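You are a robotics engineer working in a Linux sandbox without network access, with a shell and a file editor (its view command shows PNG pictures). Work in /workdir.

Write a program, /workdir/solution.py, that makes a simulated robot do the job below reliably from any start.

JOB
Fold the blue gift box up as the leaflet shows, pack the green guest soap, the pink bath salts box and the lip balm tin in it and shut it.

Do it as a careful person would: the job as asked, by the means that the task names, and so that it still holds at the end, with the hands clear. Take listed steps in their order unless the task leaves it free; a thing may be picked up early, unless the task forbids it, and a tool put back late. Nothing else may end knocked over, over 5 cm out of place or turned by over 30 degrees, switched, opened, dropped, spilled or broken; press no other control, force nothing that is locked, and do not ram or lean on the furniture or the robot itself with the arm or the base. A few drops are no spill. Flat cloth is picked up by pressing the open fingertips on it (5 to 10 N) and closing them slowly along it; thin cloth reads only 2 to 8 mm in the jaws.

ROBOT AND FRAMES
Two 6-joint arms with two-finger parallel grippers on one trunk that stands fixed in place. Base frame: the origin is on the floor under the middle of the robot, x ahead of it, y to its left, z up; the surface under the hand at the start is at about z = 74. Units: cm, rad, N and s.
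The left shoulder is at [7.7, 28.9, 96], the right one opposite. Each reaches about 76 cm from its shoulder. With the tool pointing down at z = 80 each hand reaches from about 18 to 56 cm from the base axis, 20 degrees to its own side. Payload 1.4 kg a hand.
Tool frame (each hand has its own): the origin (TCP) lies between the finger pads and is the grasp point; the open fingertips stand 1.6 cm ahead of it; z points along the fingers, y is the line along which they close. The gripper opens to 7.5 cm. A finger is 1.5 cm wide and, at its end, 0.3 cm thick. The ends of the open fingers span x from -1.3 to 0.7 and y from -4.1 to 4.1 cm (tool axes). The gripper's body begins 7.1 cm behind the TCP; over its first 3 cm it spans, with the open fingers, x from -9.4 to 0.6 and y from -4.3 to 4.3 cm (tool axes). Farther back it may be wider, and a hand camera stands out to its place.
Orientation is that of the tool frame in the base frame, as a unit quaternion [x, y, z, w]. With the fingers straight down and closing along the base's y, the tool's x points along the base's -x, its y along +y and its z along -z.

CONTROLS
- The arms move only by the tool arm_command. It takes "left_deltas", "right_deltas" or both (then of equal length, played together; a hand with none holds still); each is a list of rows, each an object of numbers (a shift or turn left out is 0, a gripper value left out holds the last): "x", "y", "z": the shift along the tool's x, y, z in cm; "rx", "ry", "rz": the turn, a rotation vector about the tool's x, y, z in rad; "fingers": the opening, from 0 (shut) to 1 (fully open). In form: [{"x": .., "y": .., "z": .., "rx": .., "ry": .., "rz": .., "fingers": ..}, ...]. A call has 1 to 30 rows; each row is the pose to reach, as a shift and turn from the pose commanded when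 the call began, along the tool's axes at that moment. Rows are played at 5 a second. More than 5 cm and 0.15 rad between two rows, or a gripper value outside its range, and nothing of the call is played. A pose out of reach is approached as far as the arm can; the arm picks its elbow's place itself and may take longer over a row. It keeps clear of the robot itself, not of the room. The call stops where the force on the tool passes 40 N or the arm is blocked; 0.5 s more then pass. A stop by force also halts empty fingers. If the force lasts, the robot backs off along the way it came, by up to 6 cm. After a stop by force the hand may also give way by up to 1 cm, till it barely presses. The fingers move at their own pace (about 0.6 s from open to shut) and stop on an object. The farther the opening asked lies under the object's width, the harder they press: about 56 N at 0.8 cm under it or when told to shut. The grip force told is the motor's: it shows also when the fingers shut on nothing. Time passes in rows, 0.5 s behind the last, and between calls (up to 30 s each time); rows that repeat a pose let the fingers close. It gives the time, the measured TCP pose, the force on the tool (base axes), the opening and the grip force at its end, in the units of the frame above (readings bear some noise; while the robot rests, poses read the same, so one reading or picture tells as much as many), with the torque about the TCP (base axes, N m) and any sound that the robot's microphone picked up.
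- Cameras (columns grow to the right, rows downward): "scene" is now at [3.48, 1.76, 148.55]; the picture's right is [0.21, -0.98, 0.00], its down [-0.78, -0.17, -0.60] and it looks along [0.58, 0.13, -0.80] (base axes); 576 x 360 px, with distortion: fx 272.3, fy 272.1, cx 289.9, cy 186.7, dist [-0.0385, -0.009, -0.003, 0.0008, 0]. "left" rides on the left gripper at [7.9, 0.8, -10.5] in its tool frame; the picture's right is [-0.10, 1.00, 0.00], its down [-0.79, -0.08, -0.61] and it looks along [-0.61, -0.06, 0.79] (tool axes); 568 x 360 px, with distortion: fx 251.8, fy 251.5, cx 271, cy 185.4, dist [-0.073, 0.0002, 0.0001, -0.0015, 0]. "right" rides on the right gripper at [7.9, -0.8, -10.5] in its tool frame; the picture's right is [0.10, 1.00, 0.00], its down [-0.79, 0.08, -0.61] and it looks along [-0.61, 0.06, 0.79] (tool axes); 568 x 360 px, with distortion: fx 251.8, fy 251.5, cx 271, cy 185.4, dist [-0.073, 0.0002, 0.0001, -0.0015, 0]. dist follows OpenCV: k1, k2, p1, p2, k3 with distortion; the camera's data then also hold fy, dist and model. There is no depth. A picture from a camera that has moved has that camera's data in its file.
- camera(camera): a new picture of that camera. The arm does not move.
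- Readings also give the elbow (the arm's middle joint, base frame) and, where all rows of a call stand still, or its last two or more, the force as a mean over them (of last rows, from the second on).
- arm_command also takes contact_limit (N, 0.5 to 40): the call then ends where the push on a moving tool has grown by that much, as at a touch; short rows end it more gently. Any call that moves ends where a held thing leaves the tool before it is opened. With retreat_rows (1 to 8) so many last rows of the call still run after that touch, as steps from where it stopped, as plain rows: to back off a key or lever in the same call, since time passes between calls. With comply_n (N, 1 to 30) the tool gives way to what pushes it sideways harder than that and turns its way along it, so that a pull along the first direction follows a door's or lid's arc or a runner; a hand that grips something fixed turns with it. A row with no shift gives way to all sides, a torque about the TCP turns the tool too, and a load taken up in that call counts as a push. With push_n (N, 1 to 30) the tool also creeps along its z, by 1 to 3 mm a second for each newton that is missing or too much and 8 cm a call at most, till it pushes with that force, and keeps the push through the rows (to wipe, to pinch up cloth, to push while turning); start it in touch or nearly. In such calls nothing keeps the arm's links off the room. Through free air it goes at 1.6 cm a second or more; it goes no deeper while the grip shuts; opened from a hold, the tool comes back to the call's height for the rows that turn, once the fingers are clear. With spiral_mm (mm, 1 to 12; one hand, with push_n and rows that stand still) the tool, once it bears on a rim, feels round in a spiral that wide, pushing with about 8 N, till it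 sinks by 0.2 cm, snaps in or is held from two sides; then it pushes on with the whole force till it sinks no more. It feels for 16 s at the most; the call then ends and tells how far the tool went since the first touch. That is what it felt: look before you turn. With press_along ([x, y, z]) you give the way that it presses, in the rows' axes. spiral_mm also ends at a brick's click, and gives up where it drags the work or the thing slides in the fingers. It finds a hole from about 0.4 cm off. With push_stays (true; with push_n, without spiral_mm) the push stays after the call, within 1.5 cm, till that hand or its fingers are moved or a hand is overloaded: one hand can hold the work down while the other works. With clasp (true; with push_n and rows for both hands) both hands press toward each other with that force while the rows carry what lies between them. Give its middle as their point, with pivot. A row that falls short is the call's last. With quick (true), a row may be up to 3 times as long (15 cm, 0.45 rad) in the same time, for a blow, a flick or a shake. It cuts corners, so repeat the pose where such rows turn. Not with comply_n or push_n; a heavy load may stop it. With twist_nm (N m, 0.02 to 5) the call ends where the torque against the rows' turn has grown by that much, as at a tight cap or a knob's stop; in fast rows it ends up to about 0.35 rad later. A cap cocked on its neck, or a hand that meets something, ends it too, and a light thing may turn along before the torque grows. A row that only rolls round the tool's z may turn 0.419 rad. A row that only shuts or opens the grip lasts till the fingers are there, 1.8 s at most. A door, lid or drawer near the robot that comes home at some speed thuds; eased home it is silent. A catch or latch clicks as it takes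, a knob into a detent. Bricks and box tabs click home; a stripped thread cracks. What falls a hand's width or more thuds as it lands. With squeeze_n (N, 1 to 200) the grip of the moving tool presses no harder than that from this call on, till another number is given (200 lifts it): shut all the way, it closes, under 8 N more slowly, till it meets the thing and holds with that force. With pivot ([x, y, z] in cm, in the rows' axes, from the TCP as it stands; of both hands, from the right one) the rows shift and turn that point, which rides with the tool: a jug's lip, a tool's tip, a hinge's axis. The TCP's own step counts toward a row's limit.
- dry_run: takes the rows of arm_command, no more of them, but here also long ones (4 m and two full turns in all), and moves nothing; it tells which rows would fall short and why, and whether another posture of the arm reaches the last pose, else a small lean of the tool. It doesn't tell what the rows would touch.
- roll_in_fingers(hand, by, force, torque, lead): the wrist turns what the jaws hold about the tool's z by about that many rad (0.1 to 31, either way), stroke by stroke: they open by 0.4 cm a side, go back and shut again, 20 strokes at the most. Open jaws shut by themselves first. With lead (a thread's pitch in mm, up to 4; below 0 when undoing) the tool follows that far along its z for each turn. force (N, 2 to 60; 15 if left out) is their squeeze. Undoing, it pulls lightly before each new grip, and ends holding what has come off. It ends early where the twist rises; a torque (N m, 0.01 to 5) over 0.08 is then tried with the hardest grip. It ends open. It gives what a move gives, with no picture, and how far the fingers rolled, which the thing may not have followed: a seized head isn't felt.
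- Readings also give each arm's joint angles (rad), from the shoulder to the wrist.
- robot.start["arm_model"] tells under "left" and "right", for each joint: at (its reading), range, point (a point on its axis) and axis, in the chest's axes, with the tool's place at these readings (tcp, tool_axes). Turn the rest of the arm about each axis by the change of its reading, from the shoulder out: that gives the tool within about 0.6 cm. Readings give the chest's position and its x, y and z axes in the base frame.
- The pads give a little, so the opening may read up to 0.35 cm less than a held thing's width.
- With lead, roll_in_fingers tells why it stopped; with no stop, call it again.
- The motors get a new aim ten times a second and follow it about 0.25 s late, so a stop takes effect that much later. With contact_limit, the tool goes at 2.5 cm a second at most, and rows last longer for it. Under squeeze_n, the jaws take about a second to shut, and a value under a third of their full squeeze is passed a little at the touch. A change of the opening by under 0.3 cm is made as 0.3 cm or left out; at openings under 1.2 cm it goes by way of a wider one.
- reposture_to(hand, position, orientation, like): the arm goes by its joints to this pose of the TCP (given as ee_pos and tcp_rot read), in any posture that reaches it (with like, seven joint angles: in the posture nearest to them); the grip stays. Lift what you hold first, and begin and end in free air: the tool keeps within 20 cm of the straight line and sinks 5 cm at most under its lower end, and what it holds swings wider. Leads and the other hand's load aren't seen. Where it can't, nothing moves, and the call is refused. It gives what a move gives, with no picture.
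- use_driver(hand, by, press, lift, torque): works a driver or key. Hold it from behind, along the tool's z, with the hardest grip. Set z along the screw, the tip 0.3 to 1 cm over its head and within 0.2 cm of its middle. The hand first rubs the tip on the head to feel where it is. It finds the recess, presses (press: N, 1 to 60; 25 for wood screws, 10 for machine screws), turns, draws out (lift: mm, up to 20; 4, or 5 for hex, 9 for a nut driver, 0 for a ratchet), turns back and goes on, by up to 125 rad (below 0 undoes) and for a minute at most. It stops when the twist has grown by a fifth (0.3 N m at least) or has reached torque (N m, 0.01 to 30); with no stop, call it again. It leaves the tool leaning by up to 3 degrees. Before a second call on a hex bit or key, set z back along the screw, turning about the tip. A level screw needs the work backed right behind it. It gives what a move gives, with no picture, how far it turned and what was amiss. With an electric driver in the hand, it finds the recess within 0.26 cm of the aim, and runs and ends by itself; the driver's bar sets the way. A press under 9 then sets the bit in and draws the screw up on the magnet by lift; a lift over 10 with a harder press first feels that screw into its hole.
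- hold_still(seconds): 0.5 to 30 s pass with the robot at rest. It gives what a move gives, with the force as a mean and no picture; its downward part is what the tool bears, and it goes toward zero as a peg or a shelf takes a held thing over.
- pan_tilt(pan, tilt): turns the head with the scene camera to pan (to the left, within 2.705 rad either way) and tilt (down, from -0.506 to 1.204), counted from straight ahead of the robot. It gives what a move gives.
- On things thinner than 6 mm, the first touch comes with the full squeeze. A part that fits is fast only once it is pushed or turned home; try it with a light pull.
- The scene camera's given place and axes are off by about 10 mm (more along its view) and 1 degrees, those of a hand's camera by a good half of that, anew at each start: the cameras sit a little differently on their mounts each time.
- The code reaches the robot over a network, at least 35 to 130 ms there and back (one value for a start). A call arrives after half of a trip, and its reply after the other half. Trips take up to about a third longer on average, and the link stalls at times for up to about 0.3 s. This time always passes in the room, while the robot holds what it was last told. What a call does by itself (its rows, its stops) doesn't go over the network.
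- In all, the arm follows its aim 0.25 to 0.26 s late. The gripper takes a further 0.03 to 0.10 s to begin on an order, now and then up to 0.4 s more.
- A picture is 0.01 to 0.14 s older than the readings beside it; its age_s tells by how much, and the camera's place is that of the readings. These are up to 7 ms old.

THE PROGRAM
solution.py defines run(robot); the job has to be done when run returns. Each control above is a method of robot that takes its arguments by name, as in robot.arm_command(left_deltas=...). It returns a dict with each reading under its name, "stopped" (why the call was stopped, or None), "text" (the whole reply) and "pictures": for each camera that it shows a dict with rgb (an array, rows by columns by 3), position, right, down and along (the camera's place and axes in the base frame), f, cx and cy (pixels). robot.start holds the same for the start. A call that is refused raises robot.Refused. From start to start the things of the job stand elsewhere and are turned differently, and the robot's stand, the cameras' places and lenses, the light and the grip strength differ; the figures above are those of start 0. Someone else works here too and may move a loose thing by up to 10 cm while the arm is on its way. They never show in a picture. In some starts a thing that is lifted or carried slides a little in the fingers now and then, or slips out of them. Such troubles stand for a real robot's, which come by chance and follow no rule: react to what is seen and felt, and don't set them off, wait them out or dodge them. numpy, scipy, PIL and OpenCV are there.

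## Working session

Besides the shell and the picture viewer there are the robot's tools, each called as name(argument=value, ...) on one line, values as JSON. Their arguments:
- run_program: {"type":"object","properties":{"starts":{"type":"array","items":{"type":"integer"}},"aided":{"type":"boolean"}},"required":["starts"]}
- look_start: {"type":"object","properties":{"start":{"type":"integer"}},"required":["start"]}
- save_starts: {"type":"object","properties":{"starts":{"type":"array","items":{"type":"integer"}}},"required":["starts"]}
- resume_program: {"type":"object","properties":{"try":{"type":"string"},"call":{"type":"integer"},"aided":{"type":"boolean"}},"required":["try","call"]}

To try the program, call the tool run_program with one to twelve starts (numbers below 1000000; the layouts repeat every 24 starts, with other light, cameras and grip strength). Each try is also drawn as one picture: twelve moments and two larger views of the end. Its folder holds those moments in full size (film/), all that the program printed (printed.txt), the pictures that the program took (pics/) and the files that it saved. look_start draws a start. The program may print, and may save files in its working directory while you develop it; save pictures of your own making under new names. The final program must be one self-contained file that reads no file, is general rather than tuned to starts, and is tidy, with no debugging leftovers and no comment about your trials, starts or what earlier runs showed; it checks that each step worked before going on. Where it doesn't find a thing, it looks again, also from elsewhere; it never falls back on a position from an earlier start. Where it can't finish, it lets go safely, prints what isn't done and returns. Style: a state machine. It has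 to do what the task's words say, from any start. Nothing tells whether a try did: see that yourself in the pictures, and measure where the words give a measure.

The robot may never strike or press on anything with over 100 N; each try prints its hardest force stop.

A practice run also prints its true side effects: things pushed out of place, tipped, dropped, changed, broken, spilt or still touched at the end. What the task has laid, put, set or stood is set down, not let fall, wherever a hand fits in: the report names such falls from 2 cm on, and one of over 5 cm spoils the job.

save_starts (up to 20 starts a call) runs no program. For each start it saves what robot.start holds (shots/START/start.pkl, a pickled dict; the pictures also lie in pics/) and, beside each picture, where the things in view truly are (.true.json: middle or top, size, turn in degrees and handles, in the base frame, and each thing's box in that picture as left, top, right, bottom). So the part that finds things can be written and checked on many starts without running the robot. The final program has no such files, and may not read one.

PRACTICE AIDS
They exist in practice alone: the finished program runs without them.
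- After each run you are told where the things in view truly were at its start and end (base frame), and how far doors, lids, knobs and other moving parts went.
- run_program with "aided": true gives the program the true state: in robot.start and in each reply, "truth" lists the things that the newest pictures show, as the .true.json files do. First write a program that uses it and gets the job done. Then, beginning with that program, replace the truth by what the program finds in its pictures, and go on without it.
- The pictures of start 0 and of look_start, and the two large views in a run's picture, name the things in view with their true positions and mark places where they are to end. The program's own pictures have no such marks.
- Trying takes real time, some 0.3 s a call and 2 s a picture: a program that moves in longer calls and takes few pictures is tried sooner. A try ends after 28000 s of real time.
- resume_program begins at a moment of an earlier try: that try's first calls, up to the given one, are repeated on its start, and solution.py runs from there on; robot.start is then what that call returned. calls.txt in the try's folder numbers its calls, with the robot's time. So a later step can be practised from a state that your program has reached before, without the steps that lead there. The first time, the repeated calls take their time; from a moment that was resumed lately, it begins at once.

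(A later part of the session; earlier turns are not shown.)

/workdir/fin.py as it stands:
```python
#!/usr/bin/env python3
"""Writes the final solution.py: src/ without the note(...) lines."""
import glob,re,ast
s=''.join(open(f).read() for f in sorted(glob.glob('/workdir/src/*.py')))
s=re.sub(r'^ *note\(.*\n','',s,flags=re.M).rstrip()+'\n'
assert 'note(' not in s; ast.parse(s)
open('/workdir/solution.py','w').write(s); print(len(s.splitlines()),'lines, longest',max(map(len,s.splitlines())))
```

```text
truly, at the end (base frame, cm): blue gift box middle [39.6, 11.0, 74.1], turned -86.0 degrees; green guest soap middle [39.9, 16.9, 75.3], turned 5.0 degrees; pink bath salts box middle [40.5, 11.4, 75.3], turned 4.0 degrees; blue gift box left wall top middle [38.8, 20.5, 80.5], turned to 82.5 degrees (shut 90.0, open 0.0); blue gift box left front ear middle [35.5, 20.3, 77.2], turned to 89.5 degrees (shut 90.0, open 0.0); blue gift box left outer wall middle [38.8, 20.9, 77.3], turned to 89.6 degrees (shut 90.0, open 0.0); blue gift box left inner wall middle [38.9, 20.1, 77.4], turned to 96.7 degrees (shut 90.0, open 0.0); blue gift box left lid wing middle [38.9, 19.7, 77.9], turned to 89.6 degrees (shut 90.0, open 0.0); blue gift box left back ear middle [42.0, 20.8, 77.1], turned to 89.5 degrees (shut 90.0, open 0.0); blue gift box front wall middle [33.6, 10.6, 77.3], turned to 89.2 degrees (shut 90.0, open 0.0); blue gift box tuck flap middle [33.9, 10.6, 77.2], turned to 88.5 degrees (shut 90.0, open 0.0); blue gift box lid middle [39.6, 11.0, 80.2], turned to 91.1 degrees (shut 90.0, open 0.0); blue gift box back wall middle [45.4, 11.5, 77.3], turned to 91.2 degrees (shut 90.0, open 0.0); blue gift box right wall top middle [40.3, 1.5, 80.5], turned to 86.6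 degrees (shut 90.0, open 0.0); blue gift box right front ear middle [37.0, 1.3, 77.2], turned to 89.5 degrees (shut 90.0, open 0.0); blue gift box right outer wall middle [40.3, 1.2, 77.3], turned to 89.6 degrees (shut 90.0, open 0.0)
truly, parts that move: blue gift box right front ear turns from 90 (shut) to 0 (open) degrees: -0 at the start, -23.2 to 140.1 on the way, 89.5 at the end; blue gift box front wall turns from 90 (shut) to 0 (open) degrees: 0 at the start, 0 to 144.7 on the way, 89.2 at the end; blue gift box right outer wall turns from 90 (shut) to 0 (open) degrees: -0 at the start, -0.1 to 90.6 on the way, 89.6 at the end; blue gift box right wall top turns from 90 (shut) to 0 (open) degrees: 0 at the start, -0.5 to 156.9 on the way, 86.6 at the end; blue gift box right inner wall turns from 90 (shut) to 0 (open) degrees: 0 at the start, 0 to 110.8 on the way, 92.7 at the end; blue gift box left front ear turns from 90 (shut) to 0 (open) degrees: -0 at the start, -23.2 to 140.3 on the way, 89.5 at the end; blue gift box right back ear turns from 90 (shut) to 0 (open) degrees: 0 at the start, 0 to 160.8 on the way, 89.5 at the end; blue gift box left outer wall turns from 90 (shut) to 0 (open) degrees: -0 at the start, -0.1 to 90.4 on the way, 89.6 at the end
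107   STOP stopped in row 9 (right hand): the arm was blocked (hand on something outside); the commanded pose is now the measured one
stopped in row 9 (right hand): the arm was blocked (hand on something outside); the commanded pose is now the measured one
109   STOP stopped in row 9 (right hand): the arm was blocked (hand on something outside); the commanded pose is now the measured one
stopped in row 9 (right hand): the arm was blocked (hand on something outside); the commanded pose is now the measured one
286   STOP stopped in row 9 (left hand): the arm was blocked; the commanded pose is now the measured one
stopped in row 9 (left hand): the arm was blocked; the commanded pose is now the measured one
358   STOP stopped in row 3 (left hand): the held thing left the tool; the commanded pose is now the measured one
The box is folded, packed and shut.

start 125: the program ran to its end; ended at 1095 s after 590 calls; force stops 0; side effects: none; picture: runs/097_start125/film.png
truly, at the start (base frame, cm): blue gift box middle [45.1, 19.6, 74.1], turned -75.0 degrees; green guest soap middle [52.9, -21.3, 75.4], turned -88.0 degrees; blue gift box inside top [45.5, 19.7, 74.3], turned -75.0 degrees; pink bath salts box middle [45.1, -21.6, 75.4], turned -88.0 degrees; lip balm tin middle [37.3, -21.9, 75.3], turned -88.0 degrees; blue gift box front wall middle [36.4, 17.3, 74.1], turned to 0.0 degrees (shut 90.0, open 0.0); blue gift box right front ear middle [39.5, 5.6, 74.1], turned to -0.0 degrees (shut 90.0, open 0.0); blue gift box left front ear middle [33.4, 29.1, 74.1], turned to -0.0 degrees (shut 90.0, open 0.0); blue gift box right outer wall middle [48.4, 7.0, 74.1], turned to -0.0 degrees (shut 90.0, open 0.0); wooden gift tray middle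 [45.1, -21.6, 74.5], turned -88.0 degrees; blue gift box right wall top middle [49.3, 3.7, 74.1], turned to 0.0 degrees (shut 90.0, open 0.0); blue gift box left outer wall middle [41.8, 32.2, 74.1], turned to -0.0 degrees (shut 90.0, open 0.0); blue gift box right inner wall middle [50.1, 0.3, 74.1], turned to 0.0 degrees (shut 90.0, open 0.0); blue gift box left wall top middle [40.9, 35.6, 74.1], turned to 0.0 degrees (shut 90.0, open 0.0); blue gift box back wall middle [53.9, 21.9, 74.1], turned to -0.0 degrees (shut 90.0, open 0.0); blue gift box right back ear middle [56.8, 10.1, 74.1], turned to 0.0 degrees (shut 90.0, open 0.0)
truly, at the end (base frame, cm): blue gift box middle [39.0, 10.4, 74.1], turned -88.0 degrees; blue gift box left wall top middle [38.6, 19.9, 80.5], turned to 81.7 degrees (shut 90.0, open 0.0); blue gift box left front ear middle [35.3, 19.8, 77.2], turned to 89.5 degrees (shut 90.0, open 0.0); blue gift box left outer wall middle [38.6, 20.3, 77.3], turned to 89.6 degrees (shut 90.0, open 0.0); blue gift box left inner wall middle [38.6, 19.6, 77.4], turned to 97.6 degrees (shut 90.0, open 0.0); blue gift box left lid wing middle [38.7, 19.1, 77.9], turned to 90.1 degrees (shut 90.0, open 0.0); blue gift box left back ear middle [41.8, 20.1, 77.1], turned to 89.5 degrees (shut 90.0, open 0.0); wooden gift tray middle [45.1, -21.6, 74.5], turned -88.0 degrees; blue gift box front wall middle [33.1, 10.2, 77.3], turned to 89.2 degrees (shut 90.0, open 0.0); blue gift box tuck flap middle [33.4, 10.2, 77.2], turned to 88.5 degrees (shut 90.0, open 0.0); blue gift box lid middle [39.0, 10.4, 80.2], turned to 91.1 degrees (shut 90.0, open 0.0); blue gift box back wall middle [44.8, 10.7, 77.3], turned to 91.2 degrees (shut 90.0, open 0.0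); blue gift box right wall top middle [39.4, 0.9, 80.5], turned to 83.4 degrees (shut 90.0, open 0.0); blue gift box right outer wall middle [39.4, 0.6, 77.3], turned to 89.6 degrees (shut 90.0, open 0.0); blue gift box right inner wall middle [39.4, 1.3, 77.4], turned to 95.9 degrees (shut 90.0, open 0.0); blue gift box right lid wing middle [39.4, 1.8, 77.9], turned to 90.4 degrees (shut 90.0, open 0.0)
truly, parts that move: blue gift box front wall turns from 90 (shut) to 0 (open) degrees: 0 at the start, 0 to 144.2 on the way, 89.2 at the end; blue gift box right front ear turns from 90 (shut) to 0 (open) degrees: -0 at the start, -21.8 to 140 on the way, 89.5 at the end; blue gift box left front ear turns from 90 (shut) to 0 (open) degrees: -0 at the start, -21.8 to 140.2 on the way, 89.5 at the end; blue gift box right outer wall turns from 90 (shut) to 0 (open) degrees: -0 at the start, -0.1 to 90.6 on the way, 89.6 at the end; blue gift box right wall top turns from 90 (shut) to 0 (open) degrees: 0 at the start, -0.4 to 156.9 on the way, 83.4 at the end; blue gift box left outer wall turns from 90 (shut) to 0 (open) degrees: -0 at the start, -0.1 to 90.4 on the way, 89.6 at the end; blue gift box right inner wall turns from 90 (shut) to 0 (open) degrees: 0 at the start, 0 to 109.6 on the way, 95.9 at the end; blue gift box left wall top turns from 90 (shut) to 0 (open) degrees: 0 at the start, 0 to 156.5 on the way, 81.7 at the end
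108   STOP stopped in row 9 (left hand): the held thing left the tool; the commanded pose is now the measured one
front wall: the card is not under the hand that holds it down
170   STOP stopped in row 9 (right hand): the arm was blocked (hand on something outside); the commanded pose is now the measured one
stopped in row 9 (right hand): the arm was blocked (hand on something outside); the commanded pose is now the measured one
172   STOP stopped in row 9 (right hand): the arm was blocked (hand on something outside); the commanded pose is now the measured one
stopped in row 9 (right hand): the arm was blocked (hand on something outside); the commanded pose is now the measured one
The box is folded, packed and shut.

start 126: the program ran to its end; ended at 1014 s after 568 calls; force stops 0; side effects: none; picture: runs/097_start126/film.png
truly, at the start (base frame, cm): blue gift box middle [46.0, 7.2, 74.1], turned -99.0 degrees; green guest soap middle [59.0, -20.7, 75.4], turned -19.0 degrees; blue gift box inside top [46.4, 7.1, 74.3], turned -99.0 degrees; pink bath salts box middle [56.5, -28.1, 75.4], turned -19.0 degrees; lip balm tin middle [54.0, -35.5, 75.3], turned -19.0 degrees; blue gift box right front ear middle [35.3, -3.4, 74.1], turned to -0.0 degrees (shut 90.0, open 0.0); blue gift box front wall middle [37.1, 8.6, 74.1], turned to 0.0 degrees (shut 90.0, open 0.0); blue gift box right outer wall middle [44.0, -5.7, 74.1], turned to -0.0 degrees (shut 90.0, open 0.0); blue gift box right wall top middle [43.4, -9.1, 74.1], turned to 0.0 degrees (shut 90.0, open 0.0); blue gift box right inner wall middle [42.9, -12.5, 74.1], turned to 0.0 degrees (shut 90.0, open 0.0); blue gift box left front ear middle [39.0, 20.5, 74.1], turned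 to -0.0 degrees (shut 90.0, open 0.0); blue gift box right back ear middle [52.9, -6.2, 74.1], turned to 0.0 degrees (shut 90.0, open 0.0); blue gift box left outer wall middle [48.0, 20.0, 74.1], turned to -0.0 degrees (shut 90.0, open 0.0); blue gift box back wall middle [54.9, 5.8, 74.1], turned to -0.0 degrees (shut 90.0, open 0.0); blue gift box left wall top middle [48.5, 23.5, 74.1], turned to 0.0 degrees (shut 90.0, open 0.0); blue gift box left inner wall middle [49.1, 26.9, 74.1], turned to 0.0 degrees (shut 90.0, open 0.0)
truly, at the end (base frame, cm): blue gift box middle [38.5, 10.0, 74.1], turned -88.0 degrees; blue gift box left wall top middle [38.2, 19.5, 80.5], turned to 82.5 degrees (shut 90.0, open 0.0); blue gift box left front ear middle [34.9, 19.4, 77.2], turned to 89.5 degrees (shut 90.0, open 0.0); blue gift box left outer wall middle [38.2, 19.8, 77.3], turned to 89.6 degrees (shut 90.0, open 0.0); blue gift box left inner wall middle [38.3, 19.1, 77.4], turned to 96.8 degrees (shut 90.0, open 0.0); blue gift box left lid wing middle [38.3, 18.7, 77.9], turned to 89.9 degrees (shut 90.0, open 0.0); blue gift box left back ear middle [41.5, 19.6, 77.1], turned to 89.5 degrees (shut 90.0, open 0.0); blue gift box front wall middle [32.6, 9.8, 77.3], turned to 89.2 degrees (shut 90.0, open 0.0); blue gift box tuck flap middle [32.9, 9.8, 77.2], turned to 88.5 degrees (shut 90.0, open 0.0); blue gift box lid middle [38.5, 10.0, 80.2], turned to 91.1 degrees (shut 90.0, open 0.0); wooden gift tray middle [56.5, -28.1, 74.5], turned -19.0 degrees; blue gift box right wall top middle [38.8, 0.5, 80.5], turned to 84.1 degrees (shut 90.0, open 0.0); blue gift box back wall middle [44.3, 10.2, 77.3], turned to 91.2 degrees (shut 90.0, open 0.0); blue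 gift box right outer wall middle [38.8, 0.2, 77.3], turned to 89.6 degrees (shut 90.0, open 0.0); blue gift box right inner wall middle [38.8, 0.9, 77.4], turned to 95.2 degrees (shut 90.0, open 0.0); blue gift box right lid wing middle [38.8, 1.3, 77.9], turned to 89.7 degrees (shut 90.0, open 0.0)
truly, parts that move: blue gift box right front ear turns from 90 (shut) to 0 (open) degrees: -0 at the start, -27.9 to 140.4 on the way, 89.5 at the end; blue gift box front wall turns from 90 (shut) to 0 (open) degrees: 0 at the start, 0 to 147 on the way, 89.2 at the end; blue gift box right outer wall turns from 90 (shut) to 0 (open) degrees: -0 at the start, -0.1 to 90.6 on the way, 89.6 at the end; blue gift box right wall top turns from 90 (shut) to 0 (open) degrees: 0 at the start, 0 to 157 on the way, 84.1 at the end; blue gift box right inner wall turns from 90 (shut) to 0 (open) degrees: 0 at the start, 0 to 109.7 on the way, 95.2 at the end; blue gift box left front ear turns from 90 (shut) to 0 (open) degrees: -0 at the start, -27.9 to 141 on the way, 89.5 at the end; blue gift box right back ear turns from 90 (shut) to 0 (open) degrees: 0 at the start, 0 to 162 on the way, 89.5 at the end; blue gift box left outer wall turns from 90 (shut) to 0 (open) degrees: -0 at the start, -0.1 to 90.4 on the way, 89.6 at the end
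373   STOP stopped in row 8 (right hand): the held thing left the tool; the commanded pose is now the measured one
put the gift in: the fingers do not hold the soap
pick a gift: the fingers do not hold the soap
403   !! right hand out of reach, approached as f row 1 (row 1: the arm would meet the robot's body; short by 0.5 cm and 0.0 rad)
The box is folded, packed and shut.

start 129: the program ran to its end; ended at 991 s after 518 calls; force stops 1, the hardest at 40 N; side effects: none; picture: runs/097_start129/film.png
truly, at the start (base frame, cm): blue gift box middle [39.8, 12.2, 74.1], turned -88.0 degrees; green guest soap middle [39.4, -25.8, 75.4], turned 126.0 degrees; blue gift box inside top [40.2, 12.2, 74.3], turned -88.0 degrees; pink bath salts box middle [45.7, -21.2, 75.4], turned 126.0 degrees; lip balm tin middle [51.9, -16.6, 75.3], turned 126.0 degrees; blue gift box front wall middle [30.8, 11.8, 74.1], turned to 0.0 degrees (shut 90.0, open 0.0); blue gift box right front ear middle [31.4, -0.3, 74.1], turned to -0.0 degrees (shut 90.0, open 0.0); blue gift box right outer wall middle [40.3, -0.8, 74.1], turned to -0.0 degrees (shut 90.0, open 0.0); blue gift box right wall top middle [40.5, -4.3, 74.1], turned to 0.0 degrees (shut 90.0, open 0.0); blue gift box left front ear middle [30.4, 23.9, 74.1], turned to -0.0 degrees (shut 90.0, open 0.0); blue gift box back wall middle [48.8, 12.6, 74.1], turned to -0.0 degrees (shut 90.0, open 0.0); blue gift box left outer wall middle [39.2, 25.2, 74.1], turned to -0.0 degrees (shut 90.0, open 0.0); blue gift box right inner wall middle [40.6, -7.7, 74.1], turned to 0.0 degrees (shut 90.0, open 0.0); wooden gift tray middle [45.7, -21.2, 74.5], turned 126.0 degrees; blue gift box right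 back ear middle [49.2, 0.5, 74.1], turned to 0.0 degrees (shut 90.0, open 0.0); blue gift box left wall top middle [39.1, 28.7, 74.1], turned to 0.0 degrees (shut 90.0, open 0.0)
truly, at the end (base frame, cm): blue gift box middle [38.2, 10.1, 74.1], turned -88.0 degrees; lip balm tin middle [39.4, 4.8, 75.2], turned 112.0 degrees; blue gift box left wall top middle [37.9, 19.6, 80.5], turned to 85.3 degrees (shut 90.0, open 0.0); blue gift box left front ear middle [34.6, 19.5, 77.2], turned to 89.5 degrees (shut 90.0, open 0.0); blue gift box left outer wall middle [37.9, 19.9, 77.3], turned to 89.6 degrees (shut 90.0, open 0.0); blue gift box left inner wall middle [37.9, 19.2, 77.4], turned to 94.1 degrees (shut 90.0, open 0.0); blue gift box left lid wing middle [38.0, 18.7, 77.9], turned to 90.7 degrees (shut 90.0, open 0.0); blue gift box left back ear middle [41.1, 19.7, 77.1], turned to 89.5 degrees (shut 90.0, open 0.0); wooden gift tray middle [45.7, -21.2, 74.5], turned 126.0 degrees; blue gift box front wall middle [32.3, 9.9, 77.3], turned to 89.2 degrees (shut 90.0, open 0.0); blue gift box tuck flap middle [32.6, 9.9, 77.2], turned to 88.5 degrees (shut 90.0, open 0.0); blue gift box lid middle [38.2, 10.1, 80.2], turned to 91.1 degrees (shut 90.0, open 0.0); blue gift box back wall middle [44.0, 10.2, 77.3], turned to 91.2 degrees (shut 90.0, open 0.0); blue gift box right wall top middle [38.5, 0.5, 80.5], turned to 87.0 degrees (shut 90.0, open 0.0); blue gift box right outer wall middle [38.5, 0.2, 77.3], turned to 89.6 degrees (shut 90.0, open 0.0); blue gift box right inner wall middle [38.5, 0.9, 77.4], turned to 92.3 degrees (shut 90.0, open 0.0)
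truly, parts that move: blue gift box front wall turns from 90 (shut) to 0 (open) degrees: 0 at the start, 0 to 144.5 on the way, 89.2 at the end; blue gift box right front ear turns from 90 (shut) to 0 (open) degrees: -0 at the start, -22.7 to 141.1 on the way, 89.5 at the end; blue gift box right outer wall turns from 90 (shut) to 0 (open) degrees: -0 at the start, -0.1 to 90.6 on the way, 89.6 at the end; blue gift box right wall top turns from 90 (shut) to 0 (open) degrees: 0 at the start, 0 to 156.8 on the way, 87 at the end; blue gift box left front ear turns from 90 (shut) to 0 (open) degrees: -0 at the start, -22.7 to 139.6 on the way, 89.5 at the end; blue gift box back wall turns from 90 (shut) to 0 (open) degrees: -0 at the start, -1.2 to 92.3 on the way, 91.2 at the end; blue gift box left outer wall turns from 90 (shut) to 0 (open) degrees: -0 at the start, -0 to 90.4 on the way, 89.6 at the end; blue gift box right inner wall turns from 90 (shut) to 0 (open) degrees: 0 at the start, -0.1 to 106.6 on the way, 92.3 at the end
210   STOP stopped in row 4 (left hand): the force on the tool passed its limit at 40 N (the readings are from after the stop); the commanded pose is now the measured one
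The box is folded, packed and shut.

start 130: the program ran to its end; ended at 1020 s after 549 calls; force stops 1, the hardest at 40 N; side effects: none; picture: runs/097_start130/film.png
truly, at the start (base frame, cm): blue gift box middle [38.5, 12.4, 74.1], turned -54.0 degrees; green guest soap middle [36.7, -23.1, 75.4], turned 33.0 degrees; blue gift box inside top [38.8, 12.7, 74.3], turned -54.0 degrees; pink bath salts box middle [40.9, -29.7, 75.4], turned 33.0 degrees; lip balm tin middle [45.2, -36.2, 75.3], turned 33.0 degrees; blue gift box front wall middle [31.1, 7.1, 74.1], turned to 0.0 degrees (shut 90.0, open 0.0); blue gift box right front ear middle [38.3, -2.6, 74.1], turned to -0.0 degrees (shut 90.0, open 0.0); blue gift box left front ear middle [24.1, 17.0, 74.1], turned to -0.0 degrees (shut 90.0, open 0.0); blue gift box right outer wall middle [46.1, 1.9, 74.1], turned to -0.0 degrees (shut 90.0, open 0.0); blue gift box left outer wall middle [30.9, 23.0, 74.1], turned to -0.0 degrees (shut 90.0, open 0.0); wooden gift tray middle [40.9, -29.7, 74.5], turned 33.0 degrees; blue gift box back wall middle [45.8, 17.7, 74.1], turned to -0.0 degrees (shut 90.0, open 0.0); blue gift box right wall top middle [48.1, -0.9, 74.1], turned to 0.0 degrees (shut 90.0, open 0.0); blue gift box left wall top middle [28.8, 25.8, 74.1], turned to 0.0 degrees (shut 90.0, open 0.0); blue gift box right back ear middle [52.8, 7.8, 74.1], turned to 0.0 degrees (shut 90.0, open 0.0); blue gift box left back ear middle [38.6, 27.5, 74.1], turned to 0.0 degrees (shut 90.0, open 0.0)
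truly, at the end (base frame, cm): blue gift box middle [39.3, 9.8, 74.1], turned -88.0 degrees; wooden gift tray middle [40.9, -29.7, 74.5], turned 33.0 degrees; blue gift box left wall top middle [39.0, 19.4, 80.5], turned to 83.8 degrees (shut 90.0, open 0.0); blue gift box left front ear middle [35.6, 19.2, 77.2], turned to 89.5 degrees (shut 90.0, open 0.0); blue gift box left outer wall middle [38.9, 19.7, 77.3], turned to 89.6 degrees (shut 90.0, open 0.0); blue gift box left inner wall middle [39.0, 19.0, 77.4], turned to 95.5 degrees (shut 90.0, open 0.0); blue gift box left lid wing middle [39.0, 18.5, 77.9], turned to 89.9 degrees (shut 90.0, open 0.0); blue gift box left back ear middle [42.2, 19.5, 77.1], turned to 89.5 degrees (shut 90.0, open 0.0); blue gift box front wall middle [33.4, 9.6, 77.3], turned to 89.2 degrees (shut 90.0, open 0.0); blue gift box tuck flap middle [33.7, 9.6, 77.2], turned to 88.5 degrees (shut 90.0, open 0.0); blue gift box lid middle [39.3, 9.8, 80.2], turned to 91.1 degrees (shut 90.0, open 0.0); blue gift box back wall middle [45.1, 10.1, 77.3], turned to 91.2 degrees (shut 90.0, open 0.0); blue gift box right wall top middle [39.7, 0.3, 80.5], turned to 83.3 degrees (shut 90.0, open 0.0); blue gift box right front ear middle [36.3, 0.2, 77.2], turned to 89.5 degrees (shut 90.0, open 0.0); blue gift box right outer wall middle [39.7, 0.0, 77.3], turned to 89.6 degrees (shut 90.0, open 0.0); blue gift box right inner wall middle [39.6, 0.7, 77.4], turned to 96.0 degrees (shut 90.0, open 0.0)
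truly, parts that move: blue gift box front wall turns from 90 (shut) to 0 (open) degrees: 0 at the start, 0 to 144.7 on the way, 89.2 at the end; blue gift box right front ear turns from 90 (shut) to 0 (open) degrees: -0 at the start, -23.1 to 140.7 on the way, 89.5 at the end; blue gift box left front ear turns from 90 (shut) to 0 (open) degrees: -0 at the start, -23.1 to 140.1 on the way, 89.5 at the end; blue gift box right outer wall turns from 90 (shut) to 0 (open) degrees: -0 at the start, -0.1 to 90.6 on the way, 89.6 at the end; blue gift box left outer wall turns from 90 (shut) to 0 (open) degrees: -0 at the start, -0.1 to 90.4 on the way, 89.6 at the end; blue gift box back wall turns from 90 (shut) to 0 (open) degrees: -0 at the start, -1 to 92.3 on the way, 91.2 at the end; blue gift box right wall top turns from 90 (shut) to 0 (open) degrees: 0 at the start, 0 to 156.8 on the way, 83.3 at the end; blue gift box left wall top turns from 90 (shut) to 0 (open) degrees: 0 at the start, 0 to 156.6 on the way, 83.8 at the end
134   STOP stopped in row 1 (right hand): the force on the tool passed its limit at 40 N (the readings are from after the stop); the commanded pose is now the measured one
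The box is folded, packed and shut.

start 131: the program ran to its end; ended at 981 s after 518 calls; force stops 0; side effects: none; picture: runs/097_start131/film.png
truly, at the start (base frame, cm): blue gift box middle [38.6, 8.8, 74.1], turned -94.0 degrees; green guest soap middle [49.3, -19.1, 75.4], turned -4.0 degrees; blue gift box inside top [39.0, 8.8, 74.3], turned -94.0 degrees; pink bath salts box middle [48.8, -26.9, 75.4], turned -4.0 degrees; lip balm tin middle [48.2, -34.7, 75.3], turned -4.0 degrees; blue gift box front wall middle [29.6, 9.5, 74.1], turned to 0.0 degrees (shut 90.0, open 0.0); blue gift box right inner wall middle [37.1, -11.0, 74.1], turned to 0.0 degrees (shut 90.0, open 0.0); blue gift box right front ear middle [28.8, -2.6, 74.1], turned to -0.0 degrees (shut 90.0, open 0.0); blue gift box right outer wall middle [37.6, -4.1, 74.1], turned to -0.0 degrees (shut 90.0, open 0.0); blue gift box right wall top middle [37.3, -7.6, 74.1], turned to 0.0 degrees (shut 90.0, open 0.0); blue gift box left front ear middle [30.6, 21.6, 74.1], turned to -0.0 degrees (shut 90.0, open 0.0); blue gift box back wall middle [47.6, 8.2, 74.1], turned to -0.0 degrees (shut 90.0, open 0.0); blue gift box left outer wall middle [39.6, 21.8, 74.1], turned to -0.0 degrees (shut 90.0, open 0.0); wooden gift tray middle [48.8, -26.9, 74.5], turned -4.0 degrees; blue gift box right back ear middle [46.5, -3.9, 74.1], turned to 0.0 degrees (shut 90.0, open 0.0); blue gift box left wall top middle [39.8, 25.3, 74.1], turned to 0.0 degrees (shut 90.0, open 0.0)
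truly, at the end (base frame, cm): blue gift box middle [37.8, 9.6, 74.1], turned -89.0 degrees; blue gift box left wall top middle [37.6, 19.1, 80.5], turned to 83.0 degrees (shut 90.0, open 0.0); blue gift box left front ear middle [34.3, 19.0, 77.2], turned to 89.5 degrees (shut 90.0, open 0.0); blue gift box left outer wall middle [37.6, 19.4, 77.3], turned to 89.6 degrees (shut 90.0, open 0.0); blue gift box left inner wall middle [37.6, 18.7, 77.4], turned to 96.3 degrees (shut 90.0, open 0.0); blue gift box left lid wing middle [37.6, 18.3, 77.9], turned to 90.0 degrees (shut 90.0, open 0.0); blue gift box left back ear middle [40.8, 19.1, 77.1], turned to 89.5 degrees (shut 90.0, open 0.0); wooden gift tray middle [48.8, -26.9, 74.5], turned -4.0 degrees; blue gift box front wall middle [31.8, 9.5, 77.3], turned to 89.2 degrees (shut 90.0, open 0.0); blue gift box tuck flap middle [32.1, 9.5, 77.2], turned to 88.5 degrees (shut 90.0, open 0.0); blue gift box lid middle [37.8, 9.6, 80.2], turned to 91.1 degrees (shut 90.0, open 0.0); blue gift box right wall top middle [37.9, 0.0, 80.5], turned to 84.2 degrees (shut 90.0, open 0.0); blue gift box right front ear middle [34.6, 0.0, 77.2], turned to 89.5 degrees (shut 90.0, open 0.0); blue gift box back wall middle [43.6, 9.7, 77.3], turned to 91.2 degrees (shut 90.0, open 0.0); blue gift box right outer wall middle [37.9, -0.3, 77.3], turned to 89.6 degrees (shut 90.0, open 0.0); blue gift box right inner wall middle [37.9, 0.4, 77.4], turned to 95.1 degrees (shut 90.0, open 0.0)
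truly, parts that move: blue gift box front wall turns from 90 (shut) to 0 (open) degrees: 0 at the start, 0 to 144.7 on the way, 89.2 at the end; blue gift box right inner wall turns from 90 (shut) to 0 (open) degrees: 0 at the start, 0 to 109.4 on the way, 95.1 at the end; blue gift box right front ear turns from 90 (shut) to 0 (open) degrees: -0 at the start, -23.1 to 140.1 on the way, 89.5 at the end; blue gift box right outer wall turns from 90 (shut) to 0 (open) degrees: -0 at the start, -0.1 to 90.6 on the way, 89.6 at the end; blue gift box right wall top turns from 90 (shut) to 0 (open) degrees: 0 at the start, -0.2 to 156.8 on the way, 84.2 at the end; blue gift box left front ear turns from 90 (shut) to 0 (open) degrees: -0 at the start, -23.1 to 140.1 on the way, 89.5 at the end; blue gift box back wall turns from 90 (shut) to 0 (open) degrees: -0 at the start, -0.7 to 92.3 on the way, 91.2 at the end; blue gift box left outer wall turns from 90 (shut) to 0 (open) degrees: -0 at the start, -0 to 90.4 on the way, 89.6 at the end
299   STOP stopped in row 4 (right hand): the held thing left the tool; the commanded pose is now the measured one
301   !! left hand out of reach, approached as fa row 5 (row 5: the arm would meet the robot's body; short by 1.1 cm and 0.035 rad)
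The box is folded, packed and shut.

start 133: the program ran to its end; ended at 967 s after 515 calls; force stops 0; side effects: none; picture: runs/097_start133/film.png
truly, at the start (base frame, cm): blue gift box middle [39.7, 14.2, 74.1], turned -85.0 degrees; green guest soap middle [52.8, -35.3, 75.4], turned 173.0 degrees; blue gift box inside top [40.1, 14.3, 74.3], turned -85.0 degrees; pink bath salts box middle [53.7, -27.6, 75.4], turned 173.0 degrees; lip balm tin middle [54.6, -19.8, 75.3], turned 173.0 degrees; blue gift box front wall middle [30.7, 13.5, 74.1], turned to 0.0 degrees (shut 90.0, open 0.0); blue gift box right front ear middle [31.8, 1.4, 74.1], turned to -0.0 degrees (shut 90.0, open 0.0); blue gift box right outer wall middle [40.7, 1.3, 74.1], turned to -0.0 degrees (shut 90.0, open 0.0); blue gift box right wall top middle [41.0, -2.2, 74.1], turned to 0.0 degrees (shut 90.0, open 0.0); blue gift box right inner wall middle [41.3, -5.6, 74.1], turned to 0.0 degrees (shut 90.0, open 0.0); blue gift box left front ear middle [29.8, 25.6, 74.1], turned to -0.0 degrees (shut 90.0, open 0.0); blue gift box back wall middle [48.7, 15.0, 74.1], turned to -0.0 degrees (shut 90.0, open 0.0); blue gift box right back ear middle [49.6, 2.9, 74.1], turned to 0.0 degrees (shut 90.0, open 0.0); blue gift box left outer wall middle [38.6, 27.2, 74.1], turned to -0.0 degrees (shut 90.0, open 0.0); blue gift box left wall top middle [38.4, 30.7, 74.1], turned to 0.0 degrees (shut 90.0, open 0.0); blue gift box left back ear middle [47.6, 27.0, 74.1], turned to 0.0 degrees (shut 90.0, open 0.0)
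truly, at the end (base frame, cm): blue gift box middle [38.1, 10.0, 74.1], turned -88.0 degrees; lip balm tin middle [39.7, 4.6, 75.2], turned 164.0 degrees; blue gift box left wall top middle [37.7, 19.5, 80.5], turned to 84.6 degrees (shut 90.0, open 0.0); blue gift box left front ear middle [34.4, 19.4, 77.2], turned to 89.5 degrees (shut 90.0, open 0.0); blue gift box left outer wall middle [37.7, 19.8, 77.3], turned to 89.6 degrees (shut 90.0, open 0.0); blue gift box left inner wall middle [37.7, 19.1, 77.4], turned to 94.7 degrees (shut 90.0, open 0.0); blue gift box left lid wing middle [37.8, 18.7, 77.9], turned to 90.0 degrees (shut 90.0, open 0.0); blue gift box left back ear middle [40.9, 19.6, 77.1], turned to 89.5 degrees (shut 90.0, open 0.0); blue gift box lid middle [38.1, 10.0, 80.2], turned to 91.1 degrees (shut 90.0, open 0.0); blue gift box front wall middle [32.1, 9.7, 77.3], turned to 89.2 degrees (shut 90.0, open 0.0); blue gift box tuck flap middle [32.4, 9.8, 77.2], turned to 88.5 degrees (shut 90.0, open 0.0); wooden gift tray middle [53.7, -27.6, 74.5], turned 173.0 degrees; blue gift box back wall middle [43.9, 10.2, 77.3], turned to 91.2 degrees (shut 90.0, open 0.0); blue gift box right wall top middle [38.4, 0.5, 80.5], turned to 84.2 degrees (shut 90.0, open 0.0); blue gift box right outer wall middle [38.4, 0.1, 77.3], turned to 89.6 degrees (shut 90.0, open 0.0); blue gift box right inner wall middle [38.4, 0.9, 77.4], turned to 95.1 degrees (shut 90.0, open 0.0)
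truly, parts that move: blue gift box front wall turns from 90 (shut) to 0 (open) degrees: 0 at the start, 0 to 144.8 on the way, 89.2 at the end; blue gift box right front ear turns from 90 (shut) to 0 (open) degrees: -0 at the start, -23.4 to 140.5 on the way, 89.5 at the end; blue gift box right outer wall turns from 90 (shut) to 0 (open) degrees: -0 at the start, -0.1 to 90.6 on the way, 89.6 at the end; blue gift box right wall top turns from 90 (shut) to 0 (open) degrees: 0 at the start, 0 to 157.2 on the way, 84.2 at the end; blue gift box right inner wall turns from 90 (shut) to 0 (open) degrees: 0 at the start, 0 to 107.3 on the way, 95.1 at the end; blue gift box left front ear turns from 90 (shut) to 0 (open) degrees: -0 at the start, -23.4 to 139.7 on the way, 89.5 at the end; blue gift box back wall turns from 90 (shut) to 0 (open) degrees: -0 at the start, -0.2 to 92.3 on the way, 91.2 at the end; blue gift box right back ear turns from 90 (shut) to 0 (open) degrees: 0 at the start, 0 to 159.6 on the way, 89.5 at the end
The box is folded, packed and shut.

start 134: the program ran to its end; ended at 1009 s after 524 calls; force stops 0; side effects: none; picture: runs/097_start134/film.png
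truly, at the start (base frame, cm): blue gift box middle [43.8, 13.8, 74.1], turned -104.0 degrees; green guest soap middle [62.3, -15.3, 75.4], turned -35.0 degrees; blue gift box inside top [44.2, 13.7, 74.3], turned -104.0 degrees; pink bath salts box middle [57.8, -21.7, 75.4], turned -35.0 degrees; lip balm tin middle [53.3, -28.1, 75.3], turned -35.0 degrees; blue gift box right inner wall middle [38.9, -5.4, 74.1], turned to 0.0 degrees (shut 90.0, open 0.0); blue gift box right front ear middle [32.2, 4.3, 74.1], turned to -0.0 degrees (shut 90.0, open 0.0); blue gift box right wall top middle [39.7, -2.1, 74.1], turned to 0.0 degrees (shut 90.0, open 0.0); blue gift box front wall middle [35.1, 16.1, 74.1], turned to 0.0 degrees (shut 90.0, open 0.0); blue gift box right outer wall middle [40.6, 1.3, 74.1], turned to -0.0 degrees (shut 90.0, open 0.0); wooden gift tray middle [57.8, -21.7, 74.5], turned -35.0 degrees; blue gift box right back ear middle [49.4, -0.1, 74.1], turned to 0.0 degrees (shut 90.0, open 0.0); blue gift box left front ear middle [38.2, 27.8, 74.1], turned to -0.0 degrees (shut 90.0, open 0.0); blue gift box right lid wing middle [58.5, -1.3, 74.1], turned to 0.0 degrees (shut 90.0, open 0.0); blue gift box back wall middle [52.6, 11.6, 74.1], turned to -0.0 degrees (shut 90.0, open 0.0); blue gift box left outer wall middle [47.1, 26.4, 74.1], turned to -0.0 degrees (shut 90.0, open 0.0)
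truly, at the end (base frame, cm): blue gift box middle [38.1, 10.7, 74.1], turned -88.0 degrees; green guest soap middle [38.9, 16.4, 75.3], turned 2.0 degrees; pink bath salts box middle [38.9, 11.0, 75.3], turned 2.0 degrees; blue gift box left wall top middle [37.9, 20.2, 80.5], turned to 83.7 degrees (shut 90.0, open 0.0); blue gift box left front ear middle [34.6, 20.1, 77.2], turned to 89.5 degrees (shut 90.0, open 0.0); blue gift box left outer wall middle [37.9, 20.5, 77.3], turned to 89.6 degrees (shut 90.0, open 0.0); blue gift box left inner wall middle [37.9, 19.8, 77.4], turned to 95.6 degrees (shut 90.0, open 0.0); blue gift box left lid wing middle [38.0, 19.4, 77.9], turned to 89.9 degrees (shut 90.0, open 0.0); blue gift box left back ear middle [41.1, 20.3, 77.1], turned to 89.5 degrees (shut 90.0, open 0.0); blue gift box front wall middle [32.2, 10.5, 77.3], turned to 89.2 degrees (shut 90.0, open 0.0); blue gift box tuck flap middle [32.5, 10.5, 77.2], turned to 88.5 degrees (shut 90.0, open 0.0); blue gift box lid middle [38.2, 10.7, 80.2], turned to 91.1 degrees (shut 90.0, open 0.0); blue gift box back wall middle [44.0, 10.8, 77.3], turned to 91.2 degrees (shut 90.0, open 0.0); blue gift box right wall top middle [38.4, 1.2, 80.5], turned to 83.2 degrees (shut 90.0, open 0.0); blue gift box right front ear middle [35.1, 1.1, 77.2], turned to 89.5 degrees (shut 90.0, open 0.0); blue gift box right outer wall middle [38.4, 0.8, 77.3], turned to 89.6 degrees (shut 90.0, open 0.0)
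truly, parts that move: blue gift box right inner wall turns from 90 (shut) to 0 (open) degrees: 0 at the start, 0 to 108.1 on the way, 96.9 at the end; blue gift box right front ear turns from 90 (shut) to 0 (open) degrees: -0 at the start, -25.4 to 140.2 on the way, 89.5 at the end; blue gift box right wall top turns from 90 (shut) to 0 (open) degrees: 0 at the start, 0 to 157.4 on the way, 83.2 at the end; blue gift box front wall turns from 90 (shut) to 0 (open) degrees: 0 at the start, 0 to 145.5 on the way, 89.2 at the end; blue gift box right outer wall turns from 90 (shut) to 0 (open) degrees: -0 at the start, -0.1 to 90.6 on the way, 89.6 at the end; blue gift box right back ear turns from 90 (shut) to 0 (open) degrees: 0 at the start, 0 to 161.6 on the way, 89.5 at the end; blue gift box left front ear turns from 90 (shut) to 0 (open) degrees: -0 at the start, -25.4 to 140.7 on the way, 89.5 at the end; blue gift box right lid wing turns from 90 (shut) to 0 (open) degrees: 0 at the start, -1.1 to 172 on the way, 90.1 at the end
The box is folded, packed and shut.

start 138: the program ran to its end; ended at 995 s after 536 calls; force stops 0; side effects: none; picture: runs/097_start138/film.png
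truly, at the start (base frame, cm): blue gift box middle [44.7, 11.4, 74.1], turned -132.0 degrees; green guest soap middle [37.9, -22.7, 75.4], turned 48.0 degrees; blue gift box inside top [45.0, 11.2, 74.3], turned -132.0 degrees; pink bath salts box middle [43.7, -27.9, 75.4], turned 48.0 degrees; lip balm tin middle [49.6, -33.0, 75.3], turned 48.0 degrees; blue gift box right front ear middle [30.0, 8.3, 74.1], turned to -0.0 degrees (shut 90.0, open 0.0); wooden gift tray middle [43.7, -27.9, 74.5], turned 48.0 degrees; blue gift box right wall top middle [33.8, -0.9, 74.1], turned to 0.0 degrees (shut 90.0, open 0.0); blue gift box right outer wall middle [36.1, 1.7, 74.1], turned to -0.0 degrees (shut 90.0, open 0.0); blue gift box right inner wall middle [31.5, -3.5, 74.1], turned to 0.0 degrees (shut 90.0, open 0.0); blue gift box front wall middle [38.0, 17.4, 74.1], turned to 0.0 degrees (shut 90.0, open 0.0); blue gift box right back ear middle [43.3, -3.6, 74.1], turned to 0.0 degrees (shut 90.0, open 0.0); blue gift box right lid wing middle [50.9, -8.8, 74.1], turned to 0.0 degrees (shut 90.0, open 0.0); blue gift box back wall middle [51.5, 5.4, 74.1], turned to -0.0 degrees (shut 90.0, open 0.0); blue gift box left front ear middle [46.1, 26.4, 74.1], turned to -0.0 degrees (shut 90.0, open 0.0); blue gift box left outer wall middle [53.4, 21.1, 74.1], turned to -0.0 degrees (shut 90.0, open 0.0)
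truly, at the end (base frame, cm): blue gift box middle [39.4, 10.1, 74.1], turned -88.0 degrees; blue gift box left wall top middle [39.0, 19.6, 80.5], turned to 81.5 degrees (shut 90.0, open 0.0); blue gift box left front ear middle [35.7, 19.5, 77.2], turned to 89.5 degrees (shut 90.0, open 0.0); wooden gift tray middle [43.7, -27.9, 74.5], turned 48.0 degrees; blue gift box left outer wall middle [39.0, 20.0, 77.3], turned to 89.6 degrees (shut 90.0, open 0.0); blue gift box left inner wall middle [39.0, 19.3, 77.5], turned to 97.8 degrees (shut 90.0, open 0.0); blue gift box left lid wing middle [39.1, 18.8, 77.9], turned to 89.8 degrees (shut 90.0, open 0.0); blue gift box left back ear middle [42.2, 19.7, 77.1], turned to 89.5 degrees (shut 90.0, open 0.0); blue gift box front wall middle [33.4, 9.9, 77.3], turned to 89.2 degrees (shut 90.0, open 0.0); blue gift box tuck flap middle [33.7, 9.9, 77.2], turned to 88.5 degrees (shut 90.0, open 0.0); blue gift box lid middle [39.4, 10.1, 80.2], turned to 91.1 degrees (shut 90.0, open 0.0); blue gift box back wall middle [45.2, 10.3, 77.3], turned to 91.2 degrees (shut 90.0, open 0.0); blue gift box right wall top middle [39.8, 0.6, 80.5], turned to 85.0 degrees (shut 90.0, open 0.0); blue gift box right front ear middle [36.4, 0.5, 77.2], turned to 89.5 degrees (shut 90.0, open 0.0); blue gift box right outer wall middle [39.8, 0.3, 77.3], turned to 89.6 degrees (shut 90.0, open 0.0); blue gift box right inner wall middle [39.7, 1.0, 77.4], turned to 94.3 degrees (shut 90.0, open 0.0)
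truly, parts that move: blue gift box right front ear turns from 90 (shut) to 0 (open) degrees: -0 at the start, -21.1 to 140.3 on the way, 89.5 at the end; blue gift box right wall top turns from 90 (shut) to 0 (open) degrees: 0 at the start, 0 to 156.6 on the way, 85 at the end; blue gift box right outer wall turns from 90 (shut) to 0 (open) degrees: -0 at the start, -0.1 to 90.7 on the way, 89.6 at the end; blue gift box right inner wall turns from 90 (shut) to 0 (open) degrees: 0 at the start, 0 to 109.8 on the way, 94.3 at the end; blue gift box front wall turns from 90 (shut) to 0 (open) degrees: 0 at the start, -0.1 to 143.9 on the way, 89.2 at the end; blue gift box right back ear turns from 90 (shut) to 0 (open) degrees: 0 at the start, -0.1 to 164 on the way, 89.5 at the end; blue gift box right lid wing turns from 90 (shut) to 0 (open) degrees: 0 at the start, -3.4 to 172 on the way, 90 at the end; blue gift box back wall turns from 90 (shut) to 0 (open) degrees: -0 at the start, -0.7 to 91.9 on the way, 91.2 at the end
362   STOP stopped in row 3 (left hand): the held thing left the tool; the commanded pose is now the measured one
The box is folded, packed and shut.

start 141: the program ran to its end; ended at 960 s after 515 calls; force stops 0; side effects: none; picture: runs/097_start141/film.png
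truly, at the start (base frame, cm): blue gift box middle [38.9, -0.8, 74.1], turned -86.0 degrees; green guest soap middle [48.5, -37.6, 75.4], turned 159.0 degrees; blue gift box inside top [39.3, -0.8, 74.3], turned -86.0 degrees; pink bath salts box middle [51.3, -30.3, 75.4], turned 159.0 degrees; lip balm tin middle [54.2, -23.0, 75.3], turned 159.0 degrees; blue gift box front wall middle [29.9, -1.5, 74.1], turned to 0.0 degrees (shut 90.0, open 0.0); blue gift box left front ear middle [29.2, 10.6, 74.1], turned to -0.0 degrees (shut 90.0, open 0.0); blue gift box right inner wall middle [40.3, -20.7, 74.1], turned to 0.0 degrees (shut 90.0, open 0.0); blue gift box right wall top middle [40.0, -17.3, 74.1], turned to 0.0 degrees (shut 90.0, open 0.0); blue gift box right front ear middle [30.8, -13.5, 74.1], turned to -0.0 degrees (shut 90.0, open 0.0); blue gift box left outer wall middle [38.0, 12.1, 74.1], turned to -0.0 degrees (shut 90.0, open 0.0); blue gift box right outer wall middle [39.8, -13.8, 74.1], turned to -0.0 degrees (shut 90.0, open 0.0); blue gift box left wall top middle [37.8, 15.6, 74.1], turned to 0.0 degrees (shut 90.0, open 0.0); wooden gift tray middle [51.3, -30.3, 74.5], turned 159.0 degrees; blue gift box back wall middle [48.0, -0.2, 74.1], turned to -0.0 degrees (shut 90.0, open 0.0); blue gift box left inner wall middle [37.6, 19.0, 74.1], turned to 0.0 degrees (shut 90.0, open 0.0)
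truly, at the end (base frame, cm): blue gift box middle [38.5, 10.0, 74.1], turned -90.0 degrees; blue gift box left wall top middle [38.5, 19.5, 80.5], turned to 85.9 degrees (shut 90.0, open 0.0); blue gift box left front ear middle [35.2, 19.5, 77.2], turned to 89.5 degrees (shut 90.0, open 0.0); blue gift box left outer wall middle [38.5, 19.8, 77.3], turned to 89.6 degrees (shut 90.0, open 0.0); blue gift box left lid wing middle [38.5, 18.7, 77.9], turned to 89.9 degrees (shut 90.0, open 0.0); blue gift box left inner wall middle [38.5, 19.1, 77.4], turned to 93.4 degrees (shut 90.0, open 0.0); blue gift box left back ear middle [41.7, 19.5, 77.1], turned to 89.5 degrees (shut 90.0, open 0.0); wooden gift tray middle [51.3, -30.3, 74.5], turned 159.0 degrees; blue gift box front wall middle [32.6, 10.0, 77.3], turned to 89.2 degrees (shut 90.0, open 0.0); blue gift box tuck flap middle [32.9, 10.0, 77.2], turned to 88.5 degrees (shut 90.0, open 0.0); blue gift box lid middle [38.5, 10.0, 80.2], turned to 91.1 degrees (shut 90.0, open 0.0); blue gift box back wall middle [44.3, 10.0, 77.3], turned to 91.2 degrees (shut 90.0, open 0.0); blue gift box right wall top middle [38.5, 0.5, 80.5], turned to 87.3 degrees (shut 90.0, open 0.0); blue gift box right outer wall middle [38.5, 0.1, 77.3], turned to 89.6 degrees (shut 90.0, open 0.0); blue gift box right lid wing middle [38.6, 1.3, 77.9], turned to 89.9 degrees (shut 90.0, open 0.0)
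truly, parts that move: blue gift box front wall turns from 90 (shut) to 0 (open) degrees: 0 at the start, 0 to 145.9 on the way, 89.2 at the end; blue gift box left front ear turns from 90 (shut) to 0 (open) degrees: -0 at the start, -26.6 to 140.5 on the way, 89.5 at the end; blue gift box right inner wall turns from 90 (shut) to 0 (open) degrees: 0 at the start, 0 to 109.3 on the way, 92.8 at the end; blue gift box right wall top turns from 90 (shut) to 0 (open) degrees: 0 at the start, 0 to 156.9 on the way, 87.3 at the end; blue gift box right front ear turns from 90 (shut) to 0 (open) degrees: -0 at the start, -26.6 to 140.8 on the way, 89.5 at the end; blue gift box left outer wall turns from 90 (shut) to 0 (open) degrees: -0 at the start, -0.1 to 90.4 on the way, 89.6 at the end; blue gift box right outer wall turns from 90 (shut) to 0 (open) degrees: -0 at the start, -0.1 to 90.6 on the way, 89.6 at the end; blue gift box left wall top turns from 90 (shut) to 0 (open) degrees: 0 at the start, -0.2 to 156.9 on the way, 85.9 at the end
The box is folded, packed and shut.
```

```bash
cd /workdir && ./fin.py && wc -l solution.py && python3 -c "import solution; print('ok')" && awk 'length>130' solution.py | wc -l; python3 /tmp/unused.py 2>&1 | tail -5; grep -n -i -E "truth|note\(|debug|start [0-9]|trial|open\(" solution.py | head
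```

```text
1572 lines, longest 130
1572 solution.py
ok
0
unused run
attrs set()
undefined set()
473:            def misses(trial):
474:                moved, pose = scene(trial)
476:                return np.r_[apart / max(.5, reach / 5), np.repeat(trial / spread / 3, 20)]
```

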